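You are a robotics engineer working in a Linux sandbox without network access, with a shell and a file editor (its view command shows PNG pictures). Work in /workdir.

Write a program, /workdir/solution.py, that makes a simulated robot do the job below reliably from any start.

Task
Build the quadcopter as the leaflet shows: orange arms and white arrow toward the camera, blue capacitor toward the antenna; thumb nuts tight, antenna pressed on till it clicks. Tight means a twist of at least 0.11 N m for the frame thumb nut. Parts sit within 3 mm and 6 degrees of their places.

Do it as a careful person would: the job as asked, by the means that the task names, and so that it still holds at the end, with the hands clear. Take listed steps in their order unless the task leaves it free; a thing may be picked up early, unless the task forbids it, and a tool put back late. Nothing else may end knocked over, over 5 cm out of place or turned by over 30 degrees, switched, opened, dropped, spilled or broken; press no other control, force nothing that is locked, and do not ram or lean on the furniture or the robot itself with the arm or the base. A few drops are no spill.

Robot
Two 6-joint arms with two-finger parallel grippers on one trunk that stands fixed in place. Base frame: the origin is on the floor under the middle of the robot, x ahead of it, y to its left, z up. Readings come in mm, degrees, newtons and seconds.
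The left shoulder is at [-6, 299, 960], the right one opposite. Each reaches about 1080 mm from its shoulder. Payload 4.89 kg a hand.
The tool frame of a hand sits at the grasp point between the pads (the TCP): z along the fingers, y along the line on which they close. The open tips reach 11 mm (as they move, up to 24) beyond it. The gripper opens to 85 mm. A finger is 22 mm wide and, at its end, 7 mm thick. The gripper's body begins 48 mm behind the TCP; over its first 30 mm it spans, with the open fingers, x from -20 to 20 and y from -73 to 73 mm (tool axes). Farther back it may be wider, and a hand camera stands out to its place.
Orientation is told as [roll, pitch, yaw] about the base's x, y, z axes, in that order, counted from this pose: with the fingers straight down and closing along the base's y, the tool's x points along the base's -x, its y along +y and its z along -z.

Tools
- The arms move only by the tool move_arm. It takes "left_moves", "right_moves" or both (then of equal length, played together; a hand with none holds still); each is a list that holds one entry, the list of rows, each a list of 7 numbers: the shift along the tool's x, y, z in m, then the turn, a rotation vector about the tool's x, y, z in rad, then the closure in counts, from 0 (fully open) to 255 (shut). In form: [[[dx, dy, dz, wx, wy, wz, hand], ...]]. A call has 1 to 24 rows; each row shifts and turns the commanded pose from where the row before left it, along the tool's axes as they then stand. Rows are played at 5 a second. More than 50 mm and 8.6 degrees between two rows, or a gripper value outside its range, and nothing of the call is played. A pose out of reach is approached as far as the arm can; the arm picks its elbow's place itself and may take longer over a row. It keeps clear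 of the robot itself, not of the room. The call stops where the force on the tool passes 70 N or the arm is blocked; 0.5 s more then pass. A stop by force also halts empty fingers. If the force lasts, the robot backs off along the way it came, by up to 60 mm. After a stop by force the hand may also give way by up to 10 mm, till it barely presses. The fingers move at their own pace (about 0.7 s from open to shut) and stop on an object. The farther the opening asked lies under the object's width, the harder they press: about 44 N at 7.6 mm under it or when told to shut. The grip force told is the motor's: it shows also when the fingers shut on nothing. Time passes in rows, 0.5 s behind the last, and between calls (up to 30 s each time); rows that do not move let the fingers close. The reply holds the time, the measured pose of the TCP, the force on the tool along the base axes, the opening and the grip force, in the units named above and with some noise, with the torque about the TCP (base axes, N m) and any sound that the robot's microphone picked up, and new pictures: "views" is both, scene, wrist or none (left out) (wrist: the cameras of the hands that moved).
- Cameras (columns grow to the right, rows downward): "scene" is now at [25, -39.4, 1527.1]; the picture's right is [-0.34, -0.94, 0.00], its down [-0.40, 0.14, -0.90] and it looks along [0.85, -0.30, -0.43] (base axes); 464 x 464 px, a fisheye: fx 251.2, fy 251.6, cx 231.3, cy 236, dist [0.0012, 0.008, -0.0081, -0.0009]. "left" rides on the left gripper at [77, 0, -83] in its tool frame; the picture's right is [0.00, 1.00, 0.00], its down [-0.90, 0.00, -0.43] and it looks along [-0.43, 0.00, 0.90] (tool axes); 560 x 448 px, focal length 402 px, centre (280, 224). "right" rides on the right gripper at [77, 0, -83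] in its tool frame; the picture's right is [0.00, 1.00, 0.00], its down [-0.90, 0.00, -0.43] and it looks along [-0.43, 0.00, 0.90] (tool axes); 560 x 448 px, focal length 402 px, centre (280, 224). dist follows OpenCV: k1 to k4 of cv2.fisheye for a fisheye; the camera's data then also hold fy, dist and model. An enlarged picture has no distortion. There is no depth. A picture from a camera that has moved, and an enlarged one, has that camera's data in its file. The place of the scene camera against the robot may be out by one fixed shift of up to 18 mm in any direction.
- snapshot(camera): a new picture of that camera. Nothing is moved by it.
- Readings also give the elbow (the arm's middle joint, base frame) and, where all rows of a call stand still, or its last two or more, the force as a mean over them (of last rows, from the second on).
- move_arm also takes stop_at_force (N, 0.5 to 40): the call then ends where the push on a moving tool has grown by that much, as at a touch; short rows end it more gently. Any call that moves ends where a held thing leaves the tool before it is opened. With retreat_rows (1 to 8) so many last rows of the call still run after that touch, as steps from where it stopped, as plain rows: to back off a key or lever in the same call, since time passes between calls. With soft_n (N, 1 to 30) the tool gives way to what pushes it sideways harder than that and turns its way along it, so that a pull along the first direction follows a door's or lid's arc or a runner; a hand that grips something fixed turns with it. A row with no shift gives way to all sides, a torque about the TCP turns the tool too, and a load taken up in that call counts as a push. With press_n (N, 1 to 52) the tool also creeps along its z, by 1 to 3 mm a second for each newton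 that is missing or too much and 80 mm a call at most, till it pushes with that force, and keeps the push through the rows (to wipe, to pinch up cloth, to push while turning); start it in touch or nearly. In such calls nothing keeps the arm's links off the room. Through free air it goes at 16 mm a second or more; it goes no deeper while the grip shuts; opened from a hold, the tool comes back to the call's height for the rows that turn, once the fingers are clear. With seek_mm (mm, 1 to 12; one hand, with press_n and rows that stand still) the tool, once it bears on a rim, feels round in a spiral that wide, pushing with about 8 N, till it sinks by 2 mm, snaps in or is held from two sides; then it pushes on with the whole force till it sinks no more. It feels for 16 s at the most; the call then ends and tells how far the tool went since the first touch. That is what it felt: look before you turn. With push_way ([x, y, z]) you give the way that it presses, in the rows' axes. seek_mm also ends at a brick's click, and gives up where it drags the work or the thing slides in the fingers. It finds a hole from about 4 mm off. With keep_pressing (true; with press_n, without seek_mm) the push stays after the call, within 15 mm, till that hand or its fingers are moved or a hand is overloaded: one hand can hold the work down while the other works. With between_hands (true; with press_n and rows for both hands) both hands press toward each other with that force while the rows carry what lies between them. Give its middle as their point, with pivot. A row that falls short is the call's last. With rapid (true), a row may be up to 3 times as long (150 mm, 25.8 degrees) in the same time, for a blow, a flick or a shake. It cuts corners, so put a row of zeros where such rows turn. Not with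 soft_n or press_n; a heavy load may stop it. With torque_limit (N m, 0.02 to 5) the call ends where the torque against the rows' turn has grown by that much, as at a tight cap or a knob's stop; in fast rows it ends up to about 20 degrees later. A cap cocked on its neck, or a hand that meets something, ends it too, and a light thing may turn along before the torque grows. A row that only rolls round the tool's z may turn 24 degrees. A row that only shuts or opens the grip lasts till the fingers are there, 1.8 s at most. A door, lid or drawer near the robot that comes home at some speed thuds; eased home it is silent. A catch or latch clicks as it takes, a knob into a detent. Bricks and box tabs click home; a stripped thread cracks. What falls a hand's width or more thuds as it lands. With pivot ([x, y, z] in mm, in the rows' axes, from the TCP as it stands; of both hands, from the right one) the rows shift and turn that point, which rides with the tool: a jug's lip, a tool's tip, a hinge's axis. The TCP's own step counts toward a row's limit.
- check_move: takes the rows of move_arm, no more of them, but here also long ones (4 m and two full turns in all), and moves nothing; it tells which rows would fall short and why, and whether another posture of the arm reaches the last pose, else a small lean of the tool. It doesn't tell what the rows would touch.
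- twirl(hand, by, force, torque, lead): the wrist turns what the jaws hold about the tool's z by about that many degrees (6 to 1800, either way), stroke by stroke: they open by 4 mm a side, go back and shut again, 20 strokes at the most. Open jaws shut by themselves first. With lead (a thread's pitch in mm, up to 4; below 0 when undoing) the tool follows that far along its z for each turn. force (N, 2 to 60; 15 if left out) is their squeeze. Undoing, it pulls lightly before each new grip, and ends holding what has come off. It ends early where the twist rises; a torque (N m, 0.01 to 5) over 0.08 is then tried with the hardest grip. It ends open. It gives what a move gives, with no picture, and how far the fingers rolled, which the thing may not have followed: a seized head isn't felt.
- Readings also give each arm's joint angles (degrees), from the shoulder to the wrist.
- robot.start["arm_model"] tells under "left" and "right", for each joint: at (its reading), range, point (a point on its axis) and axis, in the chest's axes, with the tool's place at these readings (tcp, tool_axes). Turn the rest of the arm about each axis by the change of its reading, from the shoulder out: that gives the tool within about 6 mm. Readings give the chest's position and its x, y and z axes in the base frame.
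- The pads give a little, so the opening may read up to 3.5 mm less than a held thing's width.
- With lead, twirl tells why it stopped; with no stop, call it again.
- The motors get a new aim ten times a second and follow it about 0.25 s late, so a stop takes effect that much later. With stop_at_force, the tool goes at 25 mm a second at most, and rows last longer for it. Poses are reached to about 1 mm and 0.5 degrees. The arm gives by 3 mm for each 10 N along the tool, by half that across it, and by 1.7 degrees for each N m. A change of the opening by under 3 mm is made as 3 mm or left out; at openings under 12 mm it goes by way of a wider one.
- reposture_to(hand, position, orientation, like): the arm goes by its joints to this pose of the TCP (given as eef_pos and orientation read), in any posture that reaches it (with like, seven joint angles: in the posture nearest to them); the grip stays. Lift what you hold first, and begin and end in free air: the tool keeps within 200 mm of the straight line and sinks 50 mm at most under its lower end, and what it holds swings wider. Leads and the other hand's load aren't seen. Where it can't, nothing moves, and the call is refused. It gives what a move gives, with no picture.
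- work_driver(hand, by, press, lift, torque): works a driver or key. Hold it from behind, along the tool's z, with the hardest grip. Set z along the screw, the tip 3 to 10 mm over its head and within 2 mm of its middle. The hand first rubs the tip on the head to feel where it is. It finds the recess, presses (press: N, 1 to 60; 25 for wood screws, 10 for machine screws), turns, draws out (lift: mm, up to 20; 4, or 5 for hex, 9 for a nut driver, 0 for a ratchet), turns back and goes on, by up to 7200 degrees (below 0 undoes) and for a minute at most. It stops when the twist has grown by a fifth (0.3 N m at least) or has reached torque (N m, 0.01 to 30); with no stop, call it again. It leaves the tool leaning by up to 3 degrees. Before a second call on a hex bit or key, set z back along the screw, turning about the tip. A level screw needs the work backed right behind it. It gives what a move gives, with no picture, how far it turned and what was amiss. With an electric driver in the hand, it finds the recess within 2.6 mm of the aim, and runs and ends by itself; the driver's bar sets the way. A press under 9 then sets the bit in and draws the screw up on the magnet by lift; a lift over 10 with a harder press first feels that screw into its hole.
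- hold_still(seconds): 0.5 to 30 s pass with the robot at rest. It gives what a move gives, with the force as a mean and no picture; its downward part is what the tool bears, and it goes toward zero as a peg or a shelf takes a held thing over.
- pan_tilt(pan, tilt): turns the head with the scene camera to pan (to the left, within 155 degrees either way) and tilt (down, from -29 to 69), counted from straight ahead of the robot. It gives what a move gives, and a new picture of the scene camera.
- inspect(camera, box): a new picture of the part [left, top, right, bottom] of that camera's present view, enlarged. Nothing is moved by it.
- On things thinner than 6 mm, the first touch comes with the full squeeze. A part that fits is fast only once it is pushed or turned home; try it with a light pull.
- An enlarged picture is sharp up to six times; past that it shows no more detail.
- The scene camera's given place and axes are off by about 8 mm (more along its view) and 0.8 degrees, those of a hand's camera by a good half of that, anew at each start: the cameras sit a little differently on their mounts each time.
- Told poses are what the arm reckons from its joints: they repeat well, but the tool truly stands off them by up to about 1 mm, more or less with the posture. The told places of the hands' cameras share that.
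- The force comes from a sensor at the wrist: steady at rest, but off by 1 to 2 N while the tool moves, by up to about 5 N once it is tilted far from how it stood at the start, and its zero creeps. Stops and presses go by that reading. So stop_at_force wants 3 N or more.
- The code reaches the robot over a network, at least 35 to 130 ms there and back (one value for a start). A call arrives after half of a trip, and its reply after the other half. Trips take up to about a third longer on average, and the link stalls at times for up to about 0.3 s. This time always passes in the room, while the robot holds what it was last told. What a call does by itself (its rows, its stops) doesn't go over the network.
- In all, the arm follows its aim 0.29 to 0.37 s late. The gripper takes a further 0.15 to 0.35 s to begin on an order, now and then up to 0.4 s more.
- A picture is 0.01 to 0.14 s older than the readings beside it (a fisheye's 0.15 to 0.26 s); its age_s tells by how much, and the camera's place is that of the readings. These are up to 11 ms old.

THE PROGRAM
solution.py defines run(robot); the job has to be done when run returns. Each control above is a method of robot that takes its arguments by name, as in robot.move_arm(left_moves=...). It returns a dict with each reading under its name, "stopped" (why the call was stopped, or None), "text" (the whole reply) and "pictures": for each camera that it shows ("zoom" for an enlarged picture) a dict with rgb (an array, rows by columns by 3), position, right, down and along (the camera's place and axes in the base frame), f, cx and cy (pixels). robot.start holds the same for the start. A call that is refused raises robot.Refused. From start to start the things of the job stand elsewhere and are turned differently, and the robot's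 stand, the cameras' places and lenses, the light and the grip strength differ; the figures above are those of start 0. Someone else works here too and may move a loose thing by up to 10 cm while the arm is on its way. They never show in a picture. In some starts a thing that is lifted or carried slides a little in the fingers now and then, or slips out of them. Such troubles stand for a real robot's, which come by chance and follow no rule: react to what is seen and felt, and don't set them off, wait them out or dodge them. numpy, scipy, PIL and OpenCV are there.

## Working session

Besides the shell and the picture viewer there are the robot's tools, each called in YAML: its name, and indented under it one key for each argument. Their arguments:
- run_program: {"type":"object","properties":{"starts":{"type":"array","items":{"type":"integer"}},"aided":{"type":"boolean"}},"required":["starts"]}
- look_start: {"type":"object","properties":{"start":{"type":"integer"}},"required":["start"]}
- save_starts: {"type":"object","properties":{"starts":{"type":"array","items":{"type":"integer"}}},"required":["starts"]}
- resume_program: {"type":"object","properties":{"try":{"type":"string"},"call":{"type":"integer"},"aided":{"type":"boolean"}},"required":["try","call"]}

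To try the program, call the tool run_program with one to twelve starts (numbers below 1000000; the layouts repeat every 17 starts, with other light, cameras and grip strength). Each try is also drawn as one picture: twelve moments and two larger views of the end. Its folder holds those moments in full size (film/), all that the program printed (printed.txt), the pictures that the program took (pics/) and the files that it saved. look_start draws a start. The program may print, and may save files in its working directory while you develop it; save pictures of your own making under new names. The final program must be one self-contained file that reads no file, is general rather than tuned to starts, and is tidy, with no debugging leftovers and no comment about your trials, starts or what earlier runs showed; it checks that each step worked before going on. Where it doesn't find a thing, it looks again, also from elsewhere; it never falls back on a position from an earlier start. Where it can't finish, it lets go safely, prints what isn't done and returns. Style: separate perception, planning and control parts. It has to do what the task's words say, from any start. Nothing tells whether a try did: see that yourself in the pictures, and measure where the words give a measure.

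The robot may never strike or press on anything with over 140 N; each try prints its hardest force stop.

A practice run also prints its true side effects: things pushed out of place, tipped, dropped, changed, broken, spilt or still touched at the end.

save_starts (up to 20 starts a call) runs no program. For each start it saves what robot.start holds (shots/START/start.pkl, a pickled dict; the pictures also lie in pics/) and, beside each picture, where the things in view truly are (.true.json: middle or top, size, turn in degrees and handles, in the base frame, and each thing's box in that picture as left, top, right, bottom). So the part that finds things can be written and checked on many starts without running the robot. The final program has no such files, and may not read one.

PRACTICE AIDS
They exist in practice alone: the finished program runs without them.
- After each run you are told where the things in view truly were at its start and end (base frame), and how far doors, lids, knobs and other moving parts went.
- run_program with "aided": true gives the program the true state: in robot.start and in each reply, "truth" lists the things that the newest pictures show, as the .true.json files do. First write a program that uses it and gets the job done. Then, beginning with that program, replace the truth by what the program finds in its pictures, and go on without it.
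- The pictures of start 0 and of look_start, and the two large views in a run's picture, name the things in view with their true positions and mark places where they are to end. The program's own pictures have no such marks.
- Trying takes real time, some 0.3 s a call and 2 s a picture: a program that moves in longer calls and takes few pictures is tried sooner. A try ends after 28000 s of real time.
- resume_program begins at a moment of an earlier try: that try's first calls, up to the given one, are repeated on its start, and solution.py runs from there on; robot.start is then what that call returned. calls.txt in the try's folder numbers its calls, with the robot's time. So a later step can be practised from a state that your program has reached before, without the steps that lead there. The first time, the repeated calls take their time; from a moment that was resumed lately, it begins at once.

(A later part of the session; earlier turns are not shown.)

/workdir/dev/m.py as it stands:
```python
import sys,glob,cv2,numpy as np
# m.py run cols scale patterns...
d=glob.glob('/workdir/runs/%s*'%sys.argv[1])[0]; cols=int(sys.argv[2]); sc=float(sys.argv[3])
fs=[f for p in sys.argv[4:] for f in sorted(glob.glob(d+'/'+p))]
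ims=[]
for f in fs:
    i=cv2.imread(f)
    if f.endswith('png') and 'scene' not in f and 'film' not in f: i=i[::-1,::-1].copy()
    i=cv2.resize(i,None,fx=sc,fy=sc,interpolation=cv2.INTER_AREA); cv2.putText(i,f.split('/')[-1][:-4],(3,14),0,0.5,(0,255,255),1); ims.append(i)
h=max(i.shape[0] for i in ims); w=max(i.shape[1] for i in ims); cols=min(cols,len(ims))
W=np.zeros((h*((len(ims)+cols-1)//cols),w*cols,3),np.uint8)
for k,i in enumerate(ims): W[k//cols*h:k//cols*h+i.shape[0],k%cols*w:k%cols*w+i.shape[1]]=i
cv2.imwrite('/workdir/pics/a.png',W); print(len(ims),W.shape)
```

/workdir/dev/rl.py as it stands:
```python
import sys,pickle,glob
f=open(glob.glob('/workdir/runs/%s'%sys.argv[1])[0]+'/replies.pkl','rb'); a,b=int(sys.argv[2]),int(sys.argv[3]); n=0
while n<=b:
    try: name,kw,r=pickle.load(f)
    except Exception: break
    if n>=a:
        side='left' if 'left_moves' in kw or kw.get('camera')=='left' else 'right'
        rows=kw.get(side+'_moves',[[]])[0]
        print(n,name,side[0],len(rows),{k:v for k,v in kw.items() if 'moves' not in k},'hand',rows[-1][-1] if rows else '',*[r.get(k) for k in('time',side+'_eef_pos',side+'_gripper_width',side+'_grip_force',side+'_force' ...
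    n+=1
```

run_program:
  starts: [19,20,22,23]

```text
start 19: the program ran to its end; ended at 1486 s after 770 calls; force stops 0; side effects: none; picture: runs/024_start19/film.png
truly, at the start (base frame, mm): bottom plate middle [849.0, -203.0, 767.0], turned 154.0 degrees; orange motor arm middle [706.0, 13.0, 764.0], turned -116.0 degrees; standoff middle [735.0, -466.0, 758.0], turned 10.0 degrees; orange motor arm middle [843.0, 47.0, 769.0], turned -90.0 degrees; standoff middle [903.0, -641.0, 758.0], turned -47.0 degrees; teal motor arm middle [793.0, 47.0, 769.0], turned -90.0 degrees; standoff middle [881.0, -572.0, 758.0], turned 146.0 degrees; teal motor arm middle [893.0, 47.0, 769.0], turned -90.0 degrees; standoff middle [823.0, -541.0, 758.0], turned -134.0 degrees; clamp plate middle [906.0, -504.0, 763.0], turned 156.0 degrees; speed controller board middle [835.0, -436.0, 749.0], turned -90.0 degrees; flight controller board middle [893.0, -443.0, 748.0], turned -90.0 degrees; nose camera middle [725.0, 170.0, 757.0], turned -91.0 degrees; top plate middle [816.0, -638.0, 755.0], turned 0.0 degrees; frame thumb nut middle [723.0, -411.0, 750.0], turned 87.0 degrees; frame thumb nut middle [729.0, -500.0, 750.0], turned -176.0 degrees
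truly, at the end (base frame, mm): bottom plate middle [792.0, -250.0, 767.0], turned 88.0 degrees; orange motor arm middle [738.0, -174.0, 765.0], turned 134.0 degrees; standoff middle [773.0, -210.0, 772.0], turned -48.0 degrees; orange motor arm middle [849.0, -176.0, 765.0], turned 46.0 degrees; teal motor arm middle [847.0, -309.0, 765.0], turned -45.0 degrees; teal motor arm middle [734.0, -307.0, 765.0], turned -136.0 degrees; clamp plate middle [793.0, -242.0, 768.0], turned -92.0 degrees; speed controller board middle [792.0, -250.0, 766.0], turned 88.0 degrees; flight controller board middle [792.0, -242.0, 773.0], turned 87.0 degrees; nose camera middle [795.0, -177.0, 764.0], turned 88.0 degrees; top plate middle [792.0, -242.0, 788.0], turned 87.0 degrees; frame thumb nut middle [815.0, -211.0, 795.0], turned -160.0 degrees; tail antenna middle [728.0, -9.0, 751.0], turned -37.0 degrees; plate tray middle [811.0, -535.0, 748.0], turned -90.0 degrees
Trying again: the right arm did not get there (stopped in row 11 (right hand): the held thing left the tool; the commanded pose is now the measured one).
Trying again: the left arm did not get there (stopped in row 10 (left hand): the held thing left the tool; the commanded pose is now the measured one).
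Trying again: the left arm did not get there (stopped in row 16 (left hand): the held thing left the tool; the commanded pose is now the measured one).
Trying again: there is no way to grip the antenna.
Trying again: there is no way to grip the antenna.
Trying again: there is no way to grip the antenna.
Trying again: there is no way to grip the antenna.
Trying again: there is no way to grip the antenna.
Stopped: dev limit. Not fitted: antenna

start 20: the program ran to its end; ended at 1604 s after 814 calls; force stops 0; side effects: none; picture: runs/024_start20/film.png
truly, at the start (base frame, mm): bottom plate middle [849.0, -214.0, 767.0], turned 77.0 degrees; orange motor arm middle [728.0, 80.0, 767.0], turned -70.0 degrees; standoff middle [690.0, -354.0, 754.0], turned 36.0 degrees; orange motor arm middle [849.0, 94.0, 769.0], turned -93.0 degrees; teal motor arm middle [799.0, 97.0, 769.0], turned -93.0 degrees; standoff middle [691.0, -477.0, 754.0], turned 179.0 degrees; teal motor arm middle [899.0, 91.0, 769.0], turned -93.0 degrees; clamp plate middle [824.0, -437.0, 764.0], turned -90.0 degrees; speed controller board middle [835.0, -387.0, 749.0], turned -90.0 degrees; flight controller board middle [893.0, -393.0, 748.0], turned -90.0 degrees; nose camera middle [746.0, 196.0, 757.0], turned -26.0 degrees; top plate middle [816.0, -588.0, 755.0], turned 0.0 degrees; frame thumb nut middle [741.0, -375.0, 750.0], turned -90.0 degrees; frame thumb nut middle [780.0, -437.0, 750.0], turned -110.0 degrees; frame thumb nut middle [747.0, -529.0, 750.0], turned 8.0 degrees; arm tray middle [819.0, 133.0, 747.0], turned -93.0 degrees
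truly, at the end (base frame, mm): bottom plate middle [793.0, -195.0, 767.0], turned 89.0 degrees; orange motor arm middle [739.0, -119.0, 765.0], turned 134.0 degrees; orange motor arm middle [851.0, -122.0, 765.0], turned 44.0 degrees; teal motor arm middle [847.0, -256.0, 765.0], turned -47.0 degrees; standoff middle [773.0, -155.0, 772.0], turned 112.0 degrees; teal motor arm middle [736.0, -253.0, 765.0], turned -137.0 degrees; standoff middle [771.0, -219.0, 772.0], turned 105.0 degrees; clamp plate middle [794.0, -187.0, 768.0], turned 89.0 degrees; speed controller board middle [794.0, -196.0, 766.0], turned 89.0 degrees; flight controller board middle [794.0, -187.0, 773.0], turned 89.0 degrees; top plate middle [793.0, -188.0, 788.0], turned 89.0 degrees; frame thumb nut middle [773.0, -155.0, 795.0], turned -114.0 degrees; frame thumb nut middle [814.0, -220.0, 795.0], turned -29.0 degrees; frame thumb nut middle [772.0, -219.0, 795.0], turned -149.0 degrees; tail antenna middle [792.0, -270.0, 791.0], turned -135.0 degrees; plate tray middle [811.0, -486.0, 748.0], turned -90.0 degrees
Trying again: the left arm did not get there (stopped in row 6 (left hand): the held thing left the tool; the commanded pose is now the measured one).
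Trying again: the thumb nut has left the fingers.
Trying again: the right arm did not get there (stopped in row 2 (right hand): the held thing left the tool; the commanded pose is now the measured one).
The quadcopter is built.

start 22: the program ran to its end; ended at 1032 s after 607 calls; force stops 0; side effects: none; picture: runs/024_start22/film.png
truly, at the start (base frame, mm): bottom plate middle [818.0, -276.0, 767.0], turned -36.0 degrees; orange motor arm middle [723.0, -48.0, 766.0], turned -55.0 degrees; orange motor arm middle [846.0, -6.0, 769.0], turned -86.0 degrees; standoff middle [835.0, -568.0, 758.0], turned -41.0 degrees; teal motor arm middle [796.0, -10.0, 769.0], turned -86.0 degrees; standoff middle [818.0, -600.0, 758.0], turned -125.0 degrees; teal motor arm middle [896.0, -3.0, 769.0], turned -86.0 degrees; standoff middle [708.0, -652.0, 758.0], turned 37.0 degrees; clamp plate middle [895.0, -591.0, 764.0], turned -87.0 degrees; speed controller board middle [835.0, -487.0, 749.0], turned -90.0 degrees; flight controller board middle [893.0, -493.0, 748.0], turned -90.0 degrees; nose camera middle [734.0, 112.0, 757.0], turned 26.0 degrees; top plate middle [816.0, -688.0, 755.0], turned 0.0 degrees; frame thumb nut middle [741.0, -475.0, 750.0], turned -90.0 degrees; frame thumb nut middle [689.0, -610.0, 746.0], turned 27.0 degrees; frame thumb nut middle [744.0, -522.0, 750.0], turned -30.0 degrees
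truly, at the end (base frame, mm): bottom plate middle [791.0, -281.0, 767.0], turned -90.0 degrees; orange motor arm middle [735.0, -356.0, 765.0], turned -135.0 degrees; standoff middle [812.0, -257.0, 772.0], turned -147.0 degrees; orange motor arm middle [847.0, -356.0, 765.0], turned -45.0 degrees; standoff middle [771.0, -257.0, 772.0], turned -90.0 degrees; teal motor arm middle [735.0, -222.0, 765.0], turned 135.0 degrees; standoff middle [770.0, -321.0, 772.0], turned -15.0 degrees; teal motor arm middle [847.0, -222.0, 765.0], turned 45.0 degrees; standoff middle [812.0, -321.0, 772.0], turned -13.0 degrees; clamp plate middle [791.0, -289.0, 768.0], turned -90.0 degrees; speed controller board middle [791.0, -281.0, 766.0], turned -90.0 degrees; flight controller board middle [791.0, -289.0, 773.0], turned -90.0 degrees; nose camera middle [791.0, -355.0, 764.0], turned -90.0 degrees; top plate middle [791.0, -289.0, 788.0], turned 90.0 degrees; frame thumb nut middle [743.0, -472.0, 750.0], turned -90.0 degrees; frame thumb nut middle [689.0, -610.0, 746.0], turned 27.0 degrees
Trying again: the right arm did not get there (stopped in row 5 (right hand): the held thing left the tool; the commanded pose is now the measured one).
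Trying again: the right arm did not get there (stopped in row 4 (right hand): the held thing left the tool; the commanded pose is now the measured one).
Trying again: the top plate has left the fingers.
Stopped: no top plate is to be seen. Not fitted: top plate, thumb nut, thumb nut, thumb nut, thumb nut, antenna

start 23: the program ran to its end; ended at 1578 s after 822 calls; force stops 0; side effects: none; picture: runs/024_start23/film.png
truly, at the start (base frame, mm): bottom plate middle [805.0, -184.0, 767.0], turned 107.0 degrees; orange motor arm middle [746.0, -6.0, 764.0], turned 84.0 degrees; standoff middle [795.0, -361.0, 758.0], turned 142.0 degrees; orange motor arm middle [843.0, 97.0, 769.0], turned -90.0 degrees; standoff middle [759.0, -510.0, 758.0], turned 127.0 degrees; teal motor arm middle [793.0, 97.0, 769.0], turned -90.0 degrees; standoff middle [673.0, -450.0, 745.0], turned -79.0 degrees; teal motor arm middle [893.0, 97.0, 769.0], turned -90.0 degrees; standoff middle [900.0, -435.0, 758.0], turned 174.0 degrees; clamp plate middle [705.0, -605.0, 762.0], turned 139.0 degrees; speed controller board middle [835.0, -387.0, 749.0], turned -90.0 degrees; flight controller board middle [727.0, -401.0, 748.0], turned -110.0 degrees; nose camera middle [989.0, 229.0, 753.0], turned -28.0 degrees; top plate middle [816.0, -588.0, 755.0], turned 0.0 degrees; frame thumb nut middle [903.0, -335.0, 746.0], turned 141.0 degrees; frame thumb nut middle [865.0, -520.0, 750.0], turned 27.0 degrees
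truly, at the end (base frame, mm): bottom plate middle [812.0, -178.0, 767.0], turned 104.0 degrees; orange motor arm middle [740.0, -118.0, 765.0], turned 148.0 degrees; orange motor arm middle [847.0, -91.0, 765.0], turned 60.0 degrees; teal motor arm middle [881.0, -222.0, 765.0], turned -30.0 degrees; standoff middle [797.0, -207.0, 772.0], turned 90.0 degrees; teal motor arm middle [772.0, -249.0, 765.0], turned -121.0 degrees; clamp plate middle [810.0, -171.0, 768.0], turned 105.0 degrees; nose camera middle [794.0, -106.0, 764.0], turned 104.0 degrees; top plate middle [810.0, -171.0, 788.0], turned -76.0 degrees; frame thumb nut middle [838.0, -196.0, 795.0], turned -158.0 degrees; frame thumb nut middle [797.0, -207.0, 795.0], turned 70.0 degrees; tail antenna middle [830.0, -250.0, 791.0], turned -129.0 degrees; plate tray middle [815.0, -485.0, 748.0], turned -91.0 degrees
The quadcopter is built.
```

```bash
cd /workdir; for s in 19 20 22; do echo "=== $s"; grep -v "cand\|calibrate" runs/024_start$s/log.txt | grep -B4 -A6 "left the\|has left" | cut -c1-185; done
```

```text
=== 19
#640 examined thumb nut (722.76 -410.63 744.04 y-71.26 l0.01) 0.95 142.11
#643  down [0.50 -0.36 -0.09 | 0.07 0.01 0.14] [ 0.4 -0.3  0.4]
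#644  shut 18.40 [0.52 -0.36 -0.19 | 0.07 -0.09 0.14] [ 0.1 -0.3  0. ]
#646  held [-0.44 -0.13 0.06 | 0.06 0.01 0.03] 0.93 65.19
#647 TROUBLE the right arm did not get there (stopped in row 11 (right hand): the held thing left the tool; the commanded pose is now the measured one)
#652      measure thumb nut free (735.94 -432.28 745.46 y-2.10 l6.96) 1.00 rest (735.08 -431.62 744.02 y-2.81 l0.00) 0.96 69.00
#652    new thumb nut (735.52 -431.59 744.02 y0.00 l0.00) (735.08 -431.62 744.02 y-2.81 l0.00) 0.96 69.00
#652 plan thumb nut right True 0.00 (735.08 -431.62 744.02 y-17.81 l0.00) (769.36 -272.95 789.03 y-1.96 l0.05) grip [0.00 0.00 -27.52 | 0.00 0.00 0.00] 5.00
#658      measure thumb nut free (735.12 -432.03 743.73 y-17.04 l0.60) 0.99 rest (735.14 -431.95 743.92 y-14.94 l0.01) 0.99 148.97
#658 examined thumb nut (735.14 -431.95 743.92 y-14.94 l0.01) 0.99 148.97
#660  down [-0.04 0.02 0.11 | -0.20 -0.31 0.26] [ 0.  -0.3 -0.4]
--
#715 examined antenna (854.76 176.55 744.23 y-13.10 l0.04) 0.92 240.75
#717  down [0.17 0.15 0.90 | -0.22 0.03 -0.00] [0.4 0.2 0.7]
#718  shut 17.20 [0.17 0.15 0.70 | -0.22 -0.07 -0.00] [0.3 0.3 0.9]
#720  held [-0.07 -0.40 0.54 | 0.02 -0.07 0.00] 0.87 99.26
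#721 TROUBLE the left arm did not get there (stopped in row 10 (left hand): the held thing left the tool; the commanded pose is now the measured one)
#726      measure antenna free (734.26 5.93 749.94 y-6.61 l93.14) 0.83 rest (734.35 5.88 750.30 y-162.48 l87.50) 0.77 129.00
#726    new antenna (734.25 5.65 746.34 y-162.00 l87.50) (734.35 5.88 750.30 y-162.48 l87.50) 0.77 129.00
#726 plan antenna right False 5.89 (734.35 5.88 750.30 y17.52 l87.50) (740.00 -5.00 744.00 y-45.00 l0.00) grip [-17.33 0.00 -74.58 | 0.00 45.00 0.00] 5.00
#733      measure antenna free (734.58 6.86 756.68 y-136.04 l96.53) 0.90 rest (732.34 4.08 750.20 y15.45 l87.52) 0.23 67.88
#733 examined antenna (734.58 6.86 756.68 y-136.04 l96.53) 0.90 292.71
#733 plan antenna left False 7.08 (734.58 6.86 756.68 y43.96 l96.53) (740.00 -5.00 744.00 y-15.00 l0.00) grip [19.33 0.00 -75.58 | 0.00 -45.00 0.00] 5.00
--
#741 examined antenna (734.32 6.27 757.86 y0.52 l96.82) 0.84 342.25
#744  down [0.54 -0.05 0.17 | 0.13 0.02 0.08] [ 1.5 -2.7 -1.4]
#745  shut 17.60 [0.54 -0.05 0.17 | 0.13 0.02 0.08] [ 1.7 -2.5 -1.3]
#747  held [-0.81 -0.12 0.70 | -0.18 0.03 0.16] 0.86 145.06
#748 TROUBLE the left arm did not get there (stopped in row 16 (left hand): the held thing left the tool; the commanded pose is now the measured one)
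#753      measure antenna free (749.96 19.40 747.40 y73.80 l90.54) 0.85 rest (748.85 19.35 750.29 y-126.07 l87.50) 0.74 117.00
#753    new antenna (748.67 19.39 750.34 y-126.00 l87.50) (749.96 19.40 747.40 y73.80 l90.54) 0.85 120.00
#753 TROUBLE there is no way to grip the antenna
#757      measure antenna free (749.99 19.22 747.28 y-48.34 l89.49) 0.86 rest (748.86 19.31 750.29 y-126.13 l87.50) 0.74 117.00
#757    new antenna (748.62 19.43 750.34 y-126.00 l87.50) (749.99 19.22 747.28 y-48.34 l89.49) 0.86 114.00
#757 TROUBLE there is no way to grip the antenna
=== 20
#109 examined orange motor arm (850.76 143.18 756.35 y-92.93 l0.65) 0.86 667.57
#111  down [0.02 -0.48 0.54 | 0.09 0.05 0.27] [-0.1 -0.2  1.3]
#112  shut 12.80 [0.13 -0.39 0.34 | 0.09 0.05 0.27] [ 0.1 -0.1  1.1]
#114  held [-0.39 0.03 0.55 | 0.13 0.49 -0.13] 0.88 180.04
#115 TROUBLE the left arm did not get there (stopped in row 6 (left hand): the held thing left the tool; the commanded pose is now the measured one)
#120      measure orange motor arm free (801.98 157.97 761.01 y-72.25 l4.33) 0.82 rest (801.99 157.91 761.14 y-72.57 l3.36) 0.88 249.00
#120    new orange motor arm (803.84 158.49 755.00 y-73.50 l0.00) (801.99 157.91 761.14 y-72.57 l3.36) 0.88 249.00
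#120      measure standoff free (734.65 189.37 743.99 y0.01 l0.24) 0.22 rest (733.91 189.39 744.00 y-0.12 l0.00) 0.30 9.00
#120    new standoff (735.27 189.44 744.00 y0.00 l0.00) (733.91 189.39 744.00 y-0.12 l0.00) 0.30 9.00
#120    one too many
#120 plan orange motor arm left False 5.85 (801.99 157.91 761.14 y-72.57 l3.36) (698.42 -11.00 741.92 y-30.00 l5.40) grip [-105.00 0.00 -34.89 | 0.00 0.00 -60.00] 5.00
--
#685  down [0.07 -0.31 0.19 | -0.01 0.20 0.46] [ 0.2 -0.2 -0.2]
#686  shut 18.40 [0.09 -0.31 0.09 | 0.10 0.10 -0.03] [ 0.4 -0.4 -0.6]
#688  held [0.35 0.07 0.28 | 0.06 -0.01 -0.03] 0.89 59.75
#690  held [-0.12 0.02 0.11 | 0.01 -0.00 -0.00] 0.87 50.65
#692 TROUBLE the thumb nut has left the fingers
#694 TROUBLE the right arm did not get there (stopped in row 2 (right hand): the held thing left the tool; the commanded pose is now the measured one)
#698      measure thumb nut free (739.91 -574.43 744.86 y-2.84 l2.96) 1.00 rest (739.46 -574.38 744.02 y-4.54 l0.00) 0.96 69.00
#698    new thumb nut (740.04 -574.41 744.02 y0.00 l0.00) (739.46 -574.38 744.02 y-4.54 l0.00) 0.96 69.00
#698 plan thumb nut right True 0.00 (739.46 -574.38 744.02 y-19.54 l0.00) (769.39 -219.38 788.67 y-1.00 l0.06) grip [0.00 0.00 -27.52 | 0.00 0.00 0.00] 5.00
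#704      measure thumb nut free (738.63 -574.78 744.39 y-18.22 l0.68) 0.99 rest (738.75 -574.76 744.12 y-17.36 l0.01) 0.98 146.07
#704 examined thumb nut (738.75 -574.76 744.12 y-17.36 l0.01) 0.98 146.07
#706  down [-0.19 0.23 0.14 | -0.11 0.20 0.24] [-0.2  0.7 -0.1]
=== 22
#64      measure bottom plate free (823.84 -280.28 740.15 y-36.04 l0.15) 0.92 rest (823.85 -280.29 740.12 y-36.04 l0.11) 0.92 1155.87
#64 examined bottom plate (823.85 -280.29 740.12 y-36.04 l0.11) 0.92 1155.87
#66  down [0.91 -0.34 0.57 | 0.05 0.10 0.06] [-0.3  0.2  0.3]
#67  shut 58.00 [0.97 -0.26 0.07 | -0.05 0.10 0.06] [-0.6  0.1  0. ]
#68 TROUBLE the right arm did not get there (stopped in row 5 (right hand): the held thing left the tool; the commanded pose is now the measured one)
#73      measure bottom plate free (823.49 -281.57 740.16 y-37.37 l0.14) 0.83 rest (823.53 -281.56 740.00 y-37.38 l0.03) 0.83 522.00
#73    new bottom plate (823.31 -281.64 740.00 y-37.50 l0.00) (823.53 -281.56 740.00 y-37.38 l0.03) 0.83 522.00
#97      measure orange motor arm free (695.85 -8.45 751.62 y-55.68 l4.63) 0.57 rest (695.75 -8.45 751.98 y-55.80 l2.23) 0.60 522.00
#97    new orange motor arm (696.37 -9.23 745.92 y-55.50 l5.40) (695.75 -8.45 751.98 y-55.80 l2.23) 0.60 522.00
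#97 plan bottom plate right False 0.20 (823.53 -281.56 740.00 y-37.38 l0.03) (790.00 -290.00 740.00 y-90.00 l0.00) grip [0.00 0.00 -23.69 | 0.00 0.00 0.00] 5.00
#103      measure bottom plate free (823.95 -281.26 740.22 y-37.33 l0.15) 0.92 rest (823.96 -281.27 740.18 y-37.32 l0.11) 0.92 1156.03
--
#454 examined standoff (911.47 -439.39 740.00 y-19.01 l0.04) 0.96 110.36
#456  down [-0.33 -0.08 -0.18 | 0.19 0.36 -0.01] [-0.8  1.   0.4]
#457  shut 10.90 [-0.42 -0.04 -0.18 | 0.19 0.36 -0.01] [-0.7  0.7  0.6]
#459  held [-0.36 0.05 -0.39 | 0.10 0.13 -0.00] 0.99 42.68
#460 TROUBLE the right arm did not get there (stopped in row 4 (right hand): the held thing left the tool; the commanded pose is now the measured one)
#465      measure standoff free (911.69 -438.53 739.66 y0.30 l0.46) 0.86 rest (911.67 -438.52 740.00 y0.48 l0.00) 0.86 36.00
#465    new standoff (911.24 -438.42 740.00 y0.00 l0.00) (911.67 -438.52 740.00 y0.48 l0.00) 0.86 36.00
#465 plan standoff right True 2.07 (911.67 -438.52 740.00 y-14.52 l0.00) (811.73 -257.53 758.93 y59.73 l0.09) grip [0.00 0.00 -43.59 | 0.00 0.00 0.00] 5.00
#471      measure standoff free (911.61 -438.12 740.44 y-16.06 l0.78) 0.97 rest (911.87 -438.26 740.16 y-15.40 l0.06) 0.89 102.54
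#471 examined standoff (911.87 -438.26 740.16 y-15.40 l0.06) 0.89 102.54
#473  down [-0.42 -0.36 0.41 | -0.20 -0.06 0.00] [-0.3  0.8  0.8]
--
#499  shut 58.00 [-0.93 -1.02 4.59 | 0.33 -0.19 -0.27] [-1.9 -0.7  3.2]
#501  held [-0.46 -0.04 -0.22 | -0.14 0.16 -0.07] 0.93 646.80
#503  drone (791.13 -289.37 739.99 y-90.33 l0.01) 0.80 647.03
#503  held [-0.01 0.02 0.11 | -0.12 0.01 -0.06] 0.95 591.82
#505 TROUBLE the top plate has left the fingers
```

```bash
cd /workdir; tail -32 runs/024_start22/log.txt | cut -c1-185; python3 dev/rl.py 024_start22 500 512 | cut -c1-330; ls runs/024_start22/pics | grep -E "^(50|51)" | grep png; grep -c . runs/024_start22/calls.txt
```

```text
#448 plan standoff right True 2.07 (911.68 -439.49 740.00 y-17.15 l0.01) (811.73 -257.53 758.93 y59.73 l0.09) grip [0.00 0.00 -43.59 | 0.00 0.00 0.00] 5.00
#454      measure standoff free (911.20 -439.25 740.14 y-18.85 l1.10) 0.97 rest (911.47 -439.39 740.00 y-19.01 l0.04) 0.96 110.36
#454 examined standoff (911.47 -439.39 740.00 y-19.01 l0.04) 0.96 110.36
#456  down [-0.33 -0.08 -0.18 | 0.19 0.36 -0.01] [-0.8  1.   0.4]
#457  shut 10.90 [-0.42 -0.04 -0.18 | 0.19 0.36 -0.01] [-0.7  0.7  0.6]
#459  held [-0.36 0.05 -0.39 | 0.10 0.13 -0.00] 0.99 42.68
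#460 TROUBLE the right arm did not get there (stopped in row 4 (right hand): the held thing left the tool; the commanded pose is now the measured one)
#465      measure standoff free (911.69 -438.53 739.66 y0.30 l0.46) 0.86 rest (911.67 -438.52 740.00 y0.48 l0.00) 0.86 36.00
#465    new standoff (911.24 -438.42 740.00 y0.00 l0.00) (911.67 -438.52 740.00 y0.48 l0.00) 0.86 36.00
#465 plan standoff right True 2.07 (911.67 -438.52 740.00 y-14.52 l0.00) (811.73 -257.53 758.93 y59.73 l0.09) grip [0.00 0.00 -43.59 | 0.00 0.00 0.00] 5.00
#471      measure standoff free (911.61 -438.12 740.44 y-16.06 l0.78) 0.97 rest (911.87 -438.26 740.16 y-15.40 l0.06) 0.89 102.54
#471 examined standoff (911.87 -438.26 740.16 y-15.40 l0.06) 0.89 102.54
#473  down [-0.42 -0.36 0.41 | -0.20 -0.06 0.00] [-0.3  0.8  0.8]
#474  shut 10.90 [-0.42 -0.36 0.21 | -0.20 -0.06 0.00] [-0.5  0.5  1.2]
#476  held [-0.13 -0.09 -0.33 | 0.18 0.12 0.00] 0.94 39.51
#478  drone (790.70 -289.59 739.90 y-90.32 l0.03) 0.88 993.87
#478  held [-0.23 0.04 -0.07 | -0.00 0.02 0.01] 1.00 31.13
#482  hover drone [-0.16 -0.09 0.12 | -0.02 0.07 0.12] 0.89 396.86 part [0.05 -0.01 -0.02 | -0.04 0.01 0.00] 0.83 30.14
#483    lined up 0 [ 0.08 -0.08]
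#486  insert standoff 0 True at 0.18 [0.29 0.09 0.16 | -0.01 0.35 -0.42] [-0.4  0.1  0.6]
#489  seated standoff [-0.11 0.13 0.69 | 0.04 0.56 0.17] 0.76 39.41 drone (790.90 -289.24 740.00 y-90.35 l0.12) 0.84 880.86
#489 === step 13 top plate
#489 plan top plate right True 1.19 (816.52 -688.48 752.81 y-0.24 l0.14) (790.97 -289.31 786.50 y89.65 l0.12) grip [0.00 0.00 -20.59 | 0.00 0.00 0.00] 5.00
#495      measure top plate free (816.58 -687.56 752.91 y-0.27 l0.03) 0.72 rest (817.77 -687.72 744.40 y0.75 l0.02) 0.14 211.99
#495      measure top plate free (816.58 -687.56 752.91 y-0.27 l0.03) 0.73 rest (817.77 -687.73 744.40 y0.75 l0.02) 0.14 211.98
#495 examined top plate (816.58 -687.56 752.91 y-0.27 l0.03) 0.73 1202.00
#498  down [-0.52 0.18 6.79 | 0.03 0.01 -0.27] [-0.5  1.5  1.1]
#499  shut 58.00 [-0.93 -1.02 4.59 | 0.33 -0.19 -0.27] [-1.9 -0.7  3.2]
#501  held [-0.46 -0.04 -0.22 | -0.14 0.16 -0.07] 0.93 646.80
#503  drone (791.13 -289.37 739.99 y-90.33 l0.01) 0.80 647.03
#503  held [-0.01 0.02 0.11 | -0.12 0.01 -0.06] 0.95 591.82
#505 TROUBLE the top plate has left the fingers
500 move_arm r 5 {} hand 255 866.0 [818.1, -687.0, 797.6] 58.0 24.8 [-0.2, 1.1, -0.4] None 
501 inspect r 0 {'camera': 'right', 'box': [34, 49, 533, 448]} hand  None None None None None None 
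502 move_arm r 16 {} hand 255 870.2 [726.7, -288.2, 842.8] 58.0 24.7 [-0.4, 0.4, 0.1] None 
503 inspect r 0 {'camera': 'right', 'box': [0, 0, 560, 448]} hand  None None None None None None 
504 move_arm r 4 {} hand 255 872.1 [791.3, -288.3, 843.0] 58.0 24.7 [-0.7, 0.5, 0.2] None 
505 move_arm r 6 {'stop_at_force': 5} hand 255 873.4 [791.7, -288.3, 827.0] 42.0 1.5 [0.3, 1.1, 0.2] None stopped in row 4 (right hand): the held thing left the tool; the commanded pose is now the measured one
506 hold_still r 0 {'seconds': 0.5} hand  874.4 [791.7, -288.3, 827.1] 0.0 20.5 [0.3, 1.0, 0.3] None 
507 move_arm r 7 {} hand 255 876.5 [791.4, -288.4, 833.0] 0.0 20.1 [-0.6, 0.2, 0.4] None 
508 move_arm r 1 {} hand 0 878.2 [791.3, -288.4, 833.0] 85.2 0.0 [-0.1, 0.5, 0.6] None 
509 move_arm r 16 {} hand 0 882.2 [791.2, -288.9, 934.7] 85.2 0.1 [-0.8, 2.0, 0.2] None 
510 snapshot r 0 {'camera': 'right'} hand  None None None None None None 
511 move_arm l 1 {} hand 0 883.6 [500.6, 419.3, 1018.3] 85.2 0.1 [0.6, 0.3, -0.1] None 
512 move_arm r 14 {} hand 0 887.2 [500.2, -519.1, 1019.8] 85.2 0.1 [-0.3, 0.5, 0.0] None 
502_zoom.png
509_right.png
512_right.png
513_zoom.png
515_zoom.png
607
```

```bash
cd /workdir; python3 dev/rl.py 024_start19 718 722 | cut -c1-400;  python3 dev/rl.py 024_start19 745 750 | cut -c1-400; python3 dev/rl.py 024_start20 688 696 | cut -c1-400; ls runs/024_start19/pics | grep -E "^7[2-5]" | grep png
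```

```text
718 move_arm l 1 {} hand 255 1395.8 [855.1, 177.1, 820.8] 17.2 25.2 [0.3, 0.3, 0.9] None 
719 move_arm l 5 {} hand 255 1397.5 [855.1, 176.8, 851.0] 17.2 24.7 [0.1, 0.1, -0.1] None 
720 inspect l 0 {'camera': 'left', 'box': [162, 186, 385, 364]} hand  None None None None None None 
721 move_arm l 10 {} hand 255 1400.2 [740.1, -4.9, 860.4] 0.0 18.2 [0.2, 0.2, 0.5] None stopped in row 10 (left hand): the held thing left the tool; the commanded pose is now the measured one
722 hold_still r 0 {'seconds': 0.5} hand  1401.3 [500.0, -519.3, 1019.0] 22.4 0.0 [-0.3, -0.7, -0.9] None 
745 move_arm l 1 {} hand 255 1447.9 [661.4, -16.2, 767.6] 17.6 25.3 [1.7, -2.5, -1.3] None 
746 move_arm l 5 {} hand 255 1449.6 [661.6, -16.1, 797.5] 17.6 24.8 [1.5, -2.7, -1.4] None 
747 inspect l 0 {'camera': 'left', 'box': [120, 106, 427, 352]} hand  None None None None None None 
748 move_arm l 24 {} hand 255 1453.6 [693.7, -6.7, 840.3] 0.0 19.6 [1.3, -3.2, -0.9] None stopped in row 16 (left hand): the held thing left the tool; the commanded pose is now the measured one
749 hold_still r 0 {'seconds': 0.5} hand  1454.7 [500.0, -519.7, 1018.2] 85.2 0.0 [-0.5, -0.2, -1.1] None 
750 move_arm l 7 {} hand 255 1456.9 [693.6, -6.9, 840.0] 0.0 20.0 [1.4, -2.8, -1.2] None 
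688 inspect r 0 {'camera': 'right', 'box': [216, 231, 344, 334]} hand  None None None None None None 
689 move_arm r 7 {} hand 255 1353.4 [745.0, -578.2, 815.6] 18.4 22.1 [0.0, 0.0, -0.3] None 
690 snapshot r 0 {'camera': 'right'} hand  None None None None None None 
691 move_arm r 3 {} hand 255 1355.1 [745.0, -578.1, 815.6] 18.4 21.7 [0.0, -0.2, -0.4] None 
692 move_arm r 10 {'stop_at_force': 3} hand 255 1358.2 [745.8, -577.9, 779.8] 0.0 13.6 [0.4, -1.1, 0.6] None stopped in row 10 (right hand): the force on the tool changed by as much as was asked; the commanded pose now lies on the row's line, as far along as 
693 hold_still r 0 {'seconds': 0.5} hand  1359.3 [745.7, -577.8, 779.8] 0.0 13.1 [0.8, -0.7, 0.8] None 
694 move_arm r 9 {} hand 255 1360.3 [745.3, -577.9, 827.2] 0.0 16.6 [0.5, -0.4, -0.4] None stopped in row 2 (right hand): the held thing left the tool; the commanded pose is now the measured one
695 move_arm r 7 {} hand 255 1362.6 [745.2, -578.0, 827.4] 0.0 15.8 [0.3, 0.1, -0.4] None 
696 move_arm r 1 {} hand 0 1364.6 [745.1, -578.0, 827.5] 85.2 0.1 [0.4, 0.1, -0.4] None 
723_zoom.png
```

```bash
cd /workdir; ls runs/024_start22/pics | tail -22 | tr '\n' ' '; ls runs/024_start19/pics | tail -42 | tr '\n' ' ';  python3 dev/m.py 024_start22 2 1 'pics/509_right.png' 'pics/512_right.png' 'pics/513_zoom.png'; cat dev/draw.py | head -40; cat dev/devtools.py
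```

```text
629_right.json 629_right.png 634_left.json 634_left.png 636_left.json 636_left.png 638_left.json 638_left.png 640_left.json 640_left.png 644_right.json 644_right.png 646_right.json 646_right.png 648_right.json 648_right.png 650_right.json 650_right.png 652_right.json 652_right.png 654_right.json 654_right.png 711_zoom.json 711_zoom.png 716_zoom.json 716_zoom.png 718_zoom.json 718_zoom.png 723_zoom.json 723_zoom.png 767_left.json 767_left.png 768_zoom.json 768_zoom.png 770_zoom.json 770_zoom.png 775_zoom.json 775_zoom.png 781_left.json 781_left.png 786_right.json 786_right.png 787_zoom.json 787_zoom.png 789_zoom.json 789_zoom.png 794_left.json 794_left.png 795_zoom.json 795_zoom.png 797_zoom.json 797_zoom.png 803_zoom.json 803_zoom.png 809_left.json 809_left.png 813_left.json 813_left.png 817_left.json 817_left.png 821_left.json 821_left.png 825_left.json 825_left.png 3 (896, 1120, 3)
import numpy as np,cv2,pickle,glob,time,json
from lib import *
DEV['save']=False
def tile(ims,out,cols=3,rot=True):
    ims=[i[::-1,::-1] if rot else i for i in ims]
    h=max(i.shape[0] for i in ims); w=max(i.shape[1] for i in ims); cols=min(cols,len(ims))
    W=np.zeros((h*((len(ims)+cols-1)//cols),w*cols,3),np.uint8)
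    for k,i in enumerate(ims): W[k//cols*h:k//cols*h+i.shape[0],k%cols*w:k%cols*w+i.shape[1]]=i
    cv2.imwrite(out,W[...,::-1])
DOWN=FINGERS_DOWN
def toolpose(p,o): return pose(p,Rotation.from_euler('xyz',o,degrees=True).as_matrix())@DOWN
def replies(run,pics=True):
    f=open(glob.glob('/workdir/runs/%s*/replies.pkl'%run)[0],'rb'); out=[]
    while True:
        try: n,kw,r=pickle.load(f)
        except Exception: return out
        if pics:
            for p in r['pictures'].values(): p['rgb']=cv2.imdecode(p['rgb'],1)
        out.append((n,kw,r))


# ---------------- development tools ----------------
import time as _time, pickle as _pickle
DEV={'n':0,'save':True,'t0':_time.time(),'robot':None}
def fmt(T): return '(%.2f %.2f %.2f y%.2f l%.2f)'%(*T[:3,3],heading(T),lean(T))
def fmte(E): return '[%.2f %.2f %.2f | %.2f %.2f %.2f]'%(*E[:3,3],*np.degrees(to_vector(E)))
def log(*a):
    r=DEV['robot']; t=' '.join(['#%d'%(r.n if r else 0),*[('%.2f'%x if isinstance(x,(float,np.floating)) else str(x)) for x in a]])
    if DEV.get('file'): DEV['file'].write(t+'\n'); DEV['file'].flush()
    elif not DEV.get('quiet'): print(t,flush=True)
def overlay(view,bodies,others=(),scale=1,reach=1.0,hand=False,gamma=0.75):
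    im=(255*(np.clip(view.rgb,0,255)/255)**gamma).astype(np.uint8)
    im=cv2.resize(im,None,fx=scale,fy=scale,interpolation=cv2.INTER_CUBIC)
    P=lambda p:tuple(int(round(x)) for x in ((p+0.5)*scale-0.5)*16)
    for b in bodies:
        c=expected_contour(view,b,[o for o in list(bodies)+list(others) if o is not b],spacing=4)
        if not len(c.points): continue
        t,f,cl=find_edges(view,b.pose,c,reach); m,_,_,ps=edge_terms(view,b.pose,c,t)
        for p,ff,mm,s in zip(view.project(place(b.pose,c.points)),f,m,ps):
            col=(255,0,255) if not ff else ((0,255,0) if abs(mm)<2.5*np.hypot(.12,.4*s) else (255,255,0))
            cv2.circle(im,P(p),14,col,-1,cv2.LINE_AA,4)
    if hand:
        for pc in view.hand.pieces:
            h=cv2.convexHull(np.clip(view.project(place(view.hand.pose,pc.vertices))*scale,-2e4,2e4).astype(np.int32)); cv2.polylines(im,[h],True,(0,255,255),1)
    return im
def show(tag,views,bodies,others=(),hand=False):
    if not DEV['save']: return
    r=DEV['robot']
    desc=lambda b:(getattr(b.shape,'name',None) or ('drone',[(q.kind.name,q.seat) for q in DEV['job'].bench.fitted]),b.pose)
    _pickle.dump(dict(tag=tag,n=r.n,views=[(v.call,v.told,v.eye.error,v.eye.gains,v.hand.pose,v.opening) for v in views],bodies=[desc(b) for b in bodies],others=[desc(b) for b in others]),r.g); r.g.flush()
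    for i,v in enumerate(views):
        cv2.imwrite('o%04d_%s%d.jpg'%(r.n if r else 0,tag,i),overlay(v,bodies,others,hand=hand)[::-1,::-1,::-1])
class Spy:
    def __init__(s,robot):
        s.r=robot; s.start=robot.start; s.Refused=robot.Refused; s.n=0; DEV['robot']=s; s.f=open('replies.pkl','wb'); s.truth={}; s.g=open('shows.pkl','wb'); s.keep('start',{},robot.start); DEV['file']=open('log.txt','w')
    def keep(s,name,kw,r):
        r=dict(r); r['pictures']={k:{**p,'rgb':cv2.imencode('.png',p['rgb'])[1]} for k,p in (r.get('pictures') or {}).items()}
        _pickle.dump((name,kw,r),s.f); s.f.flush()
    def __getattr__(s,name):
        def call(**kw):
            r=getattr(s.r,name)(**kw); s.n+=1; s.keep(name,kw,r); s.truth=r.get('truth') or s.truth; return r
        return call
NAMES={'bottom plate':BOTTOM_PLATE,'orange motor arm':ORANGE_ARM,'teal motor arm':TEAL_ARM,'standoff':STANDOFF,'clamp plate':CLAMP_PLATE,'speed controller board':SPEED_CONTROLLER,'flight controller board':FLIGHT_CONTROLLER,'nose camera':NOSE_CAMERA,'top plate':TOP_PLATE,'frame thumb nut':NUT,'tail antenna':ANTENNA}
KN={k.name:k for k in [*NAMES.values(),ARM_TRAY,PLATE_TRAY,LEAFLET]}
def state(job):
    b=job.bench
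    return dict(loose=[(q.kind.name,q.pose) for q in b.loose],fitted=[(q.kind.name,q.seat) for q in b.fitted],site=b.site,outline=b.outline,fixtures=[(q.shape.name,q.pose) for q in b.fixtures],
        call=DEV['robot'].n,hands=[(h.closure,h.eye.error,h.eye.gains) for h in job.arms.hands])
def dump(job,tag): _pickle.dump(state(job),open('state_%s.pkl'%tag,'wb'))
def restore(job,d):
    b=job.bench; b.site=d['site']; b.outline=d['outline']; b.loose=[Part(KN[n],T) for n,T in d['loose']]; b.fixtures=[Body(KN[n],T) for n,T in d['fixtures']]
    for n,S in d['fitted']:
        p=Part(KN[n],S); b.loose.append(p); b.add_to_drone(p,S)
    for h,(c,e,g) in zip(job.arms.hands,d['hands']): h.closure,h.eye.error,h.eye.gains=c,e,g
def truth_of(part):
    c=[t for t in DEV['robot'].truth if NAMES.get(t['name']) is part.kind]
    if not c: return 'no truth'
    t=min(c,key=lambda t:np.linalg.norm(np.array(t['centre'])-part.centre)); p=360/len(part.kind.turns)
    return 'err %s yaw %.0f lean %.0f/%.0f'%((part.centre-t['centre']).round(1),0 if part.kind.round else (heading(part.pose)-t['yaw']+p/2)%p-p/2,lean(part.pose),t['tilt'])
```

View /workdir/runs/024_start22/film.png

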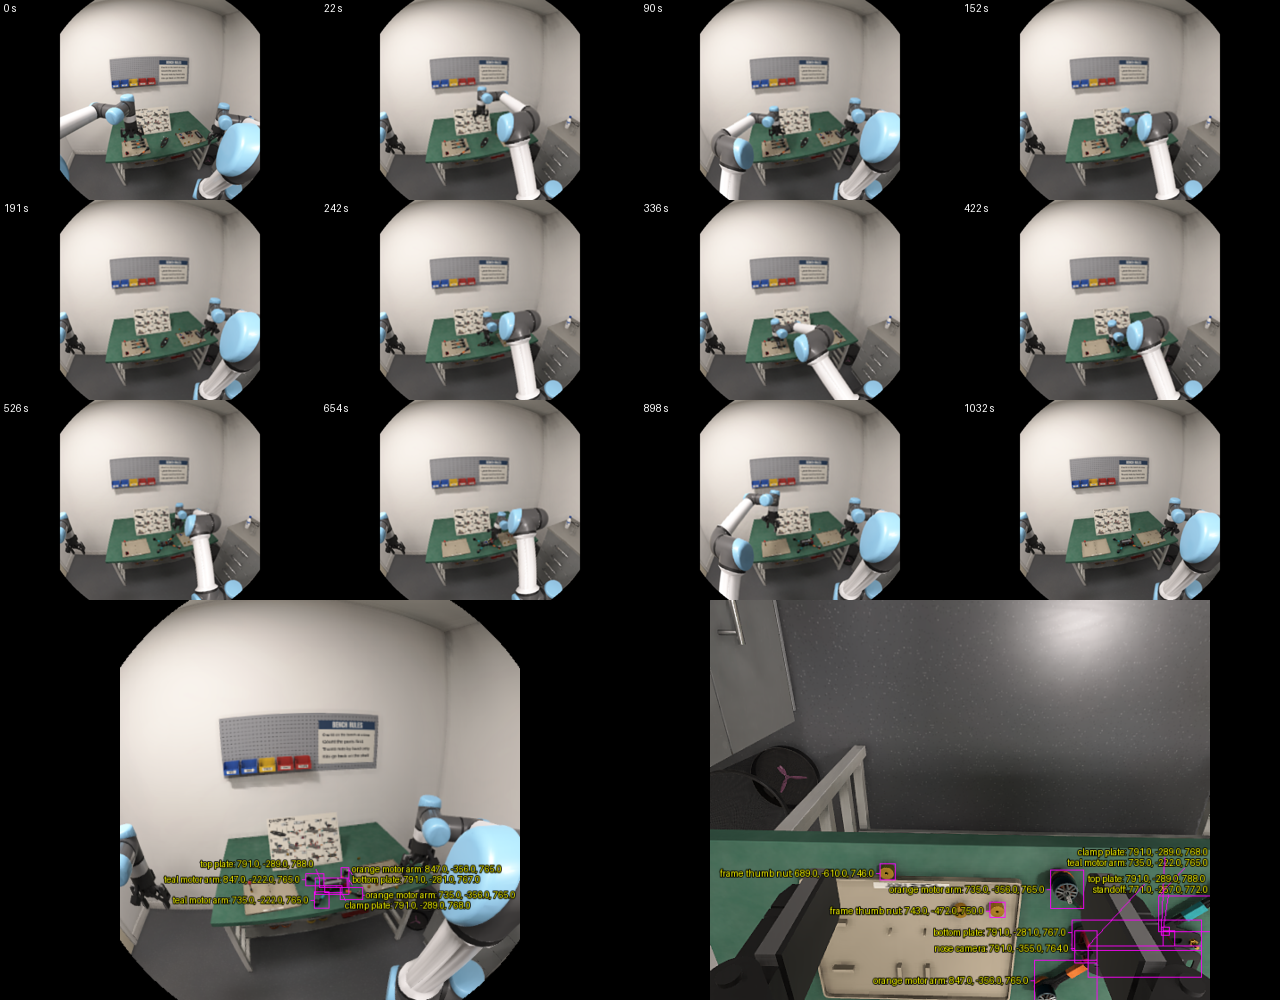

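```bash
cd /workdir; python3 dev/m.py 024_start19 3 0.8 'pics/767_left.png' 'o0733*' 'o0741*' 'o0747*' 'pics/809_left.png'; grep -v "cand\|calibrate" runs/024_start19/log.txt | tail -42 | head -26| cut -c1-200
```

```text
7 (1074, 1344, 3)
#681   stroke 822  1.55 [ 0.8 -0.6  2.4] 0.04 17.20
#684   stroke 1153  0.85 [-0.2 -0.3  2. ] 0.03 16.80
#687   stroke 1484  0.15 [-0.6 -0.9  2.7] 0.03 18.00
#690   stroke 1814  -0.35 [-0.5 -0.6  1.7] 0.03 18.40
#693   stroke 2144  -1.35 [ 0.3 -0.8  1.8] 0.03 17.20
#696   stroke 2229 stopped in row 7 (right hand): the torque grew by the amount asked; th -0.65 [ 0.1 -0.9 -0.3] -0.06 16.80
#705   tighten [0.   0.08 0.05 0.11 0.14 0.18 0.2 ] 0.02 -0.05 [-1.8 -0.6  5. ] 17.20
#708 === step 18 antenna
#708 plan antenna left False 2.57 (854.06 176.89 743.83 y-14.65 l0.03) (740.00 -5.00 744.00 y-15.00 l0.00) grip [0.00 0.00 -77.51 | 0.00 0.00 0.00] 5.00
#715      measure antenna free (854.64 176.62 744.98 y-14.80 l0.23) 0.93 rest (854.76 176.55 744.23 y-13.10 l0.04) 0.92 240.75
#715 examined antenna (854.76 176.55 744.23 y-13.10 l0.04) 0.92 240.75
#717  down [0.17 0.15 0.90 | -0.22 0.03 -0.00] [0.4 0.2 0.7]
#718  shut 17.20 [0.17 0.15 0.70 | -0.22 -0.07 -0.00] [0.3 0.3 0.9]
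#720  held [-0.07 -0.40 0.54 | 0.02 -0.07 0.00] 0.87 99.26
#721 TROUBLE the left arm did not get there (stopped in row 10 (left hand): the held thing left the tool; the commanded pose is now the measured one)
#726      measure antenna free (734.26 5.93 749.94 y-6.61 l93.14) 0.83 rest (734.35 5.88 750.30 y-162.48 l87.50) 0.77 129.00
#726    new antenna (734.25 5.65 746.34 y-162.00 l87.50) (734.35 5.88 750.30 y-162.48 l87.50) 0.77 129.00
#726 plan antenna right False 5.89 (734.35 5.88 750.30 y17.52 l87.50) (740.00 -5.00 744.00 y-45.00 l0.00) grip [-17.33 0.00 -74.58 | 0.00 45.00 0.00] 5.00
#733      measure antenna free (734.58 6.86 756.68 y-136.04 l96.53) 0.90 rest (732.34 4.08 750.20 y15.45 l87.52) 0.23 67.88
#733 examined antenna (734.58 6.86 756.68 y-136.04 l96.53) 0.90 292.71
#733 plan antenna left False 7.08 (734.58 6.86 756.68 y43.96 l96.53) (740.00 -5.00 744.00 y-15.00 l0.00) grip [19.33 0.00 -75.58 | 0.00 -45.00 0.00] 5.00
#741      measure antenna free (734.32 6.27 757.86 y0.52 l96.82) 0.84 rest (734.29 6.81 750.50 y-161.29 l87.52) 0.43 172.85
#741 examined antenna (734.32 6.27 757.86 y0.52 l96.82) 0.84 342.25
#744  down [0.54 -0.05 0.17 | 0.13 0.02 0.08] [ 1.5 -2.7 -1.4]
#745  shut 17.60 [0.54 -0.05 0.17 | 0.13 0.02 0.08] [ 1.7 -2.5 -1.3]
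#747  held [-0.81 -0.12 0.70 | -0.18 0.03 0.16] 0.86 145.06
```

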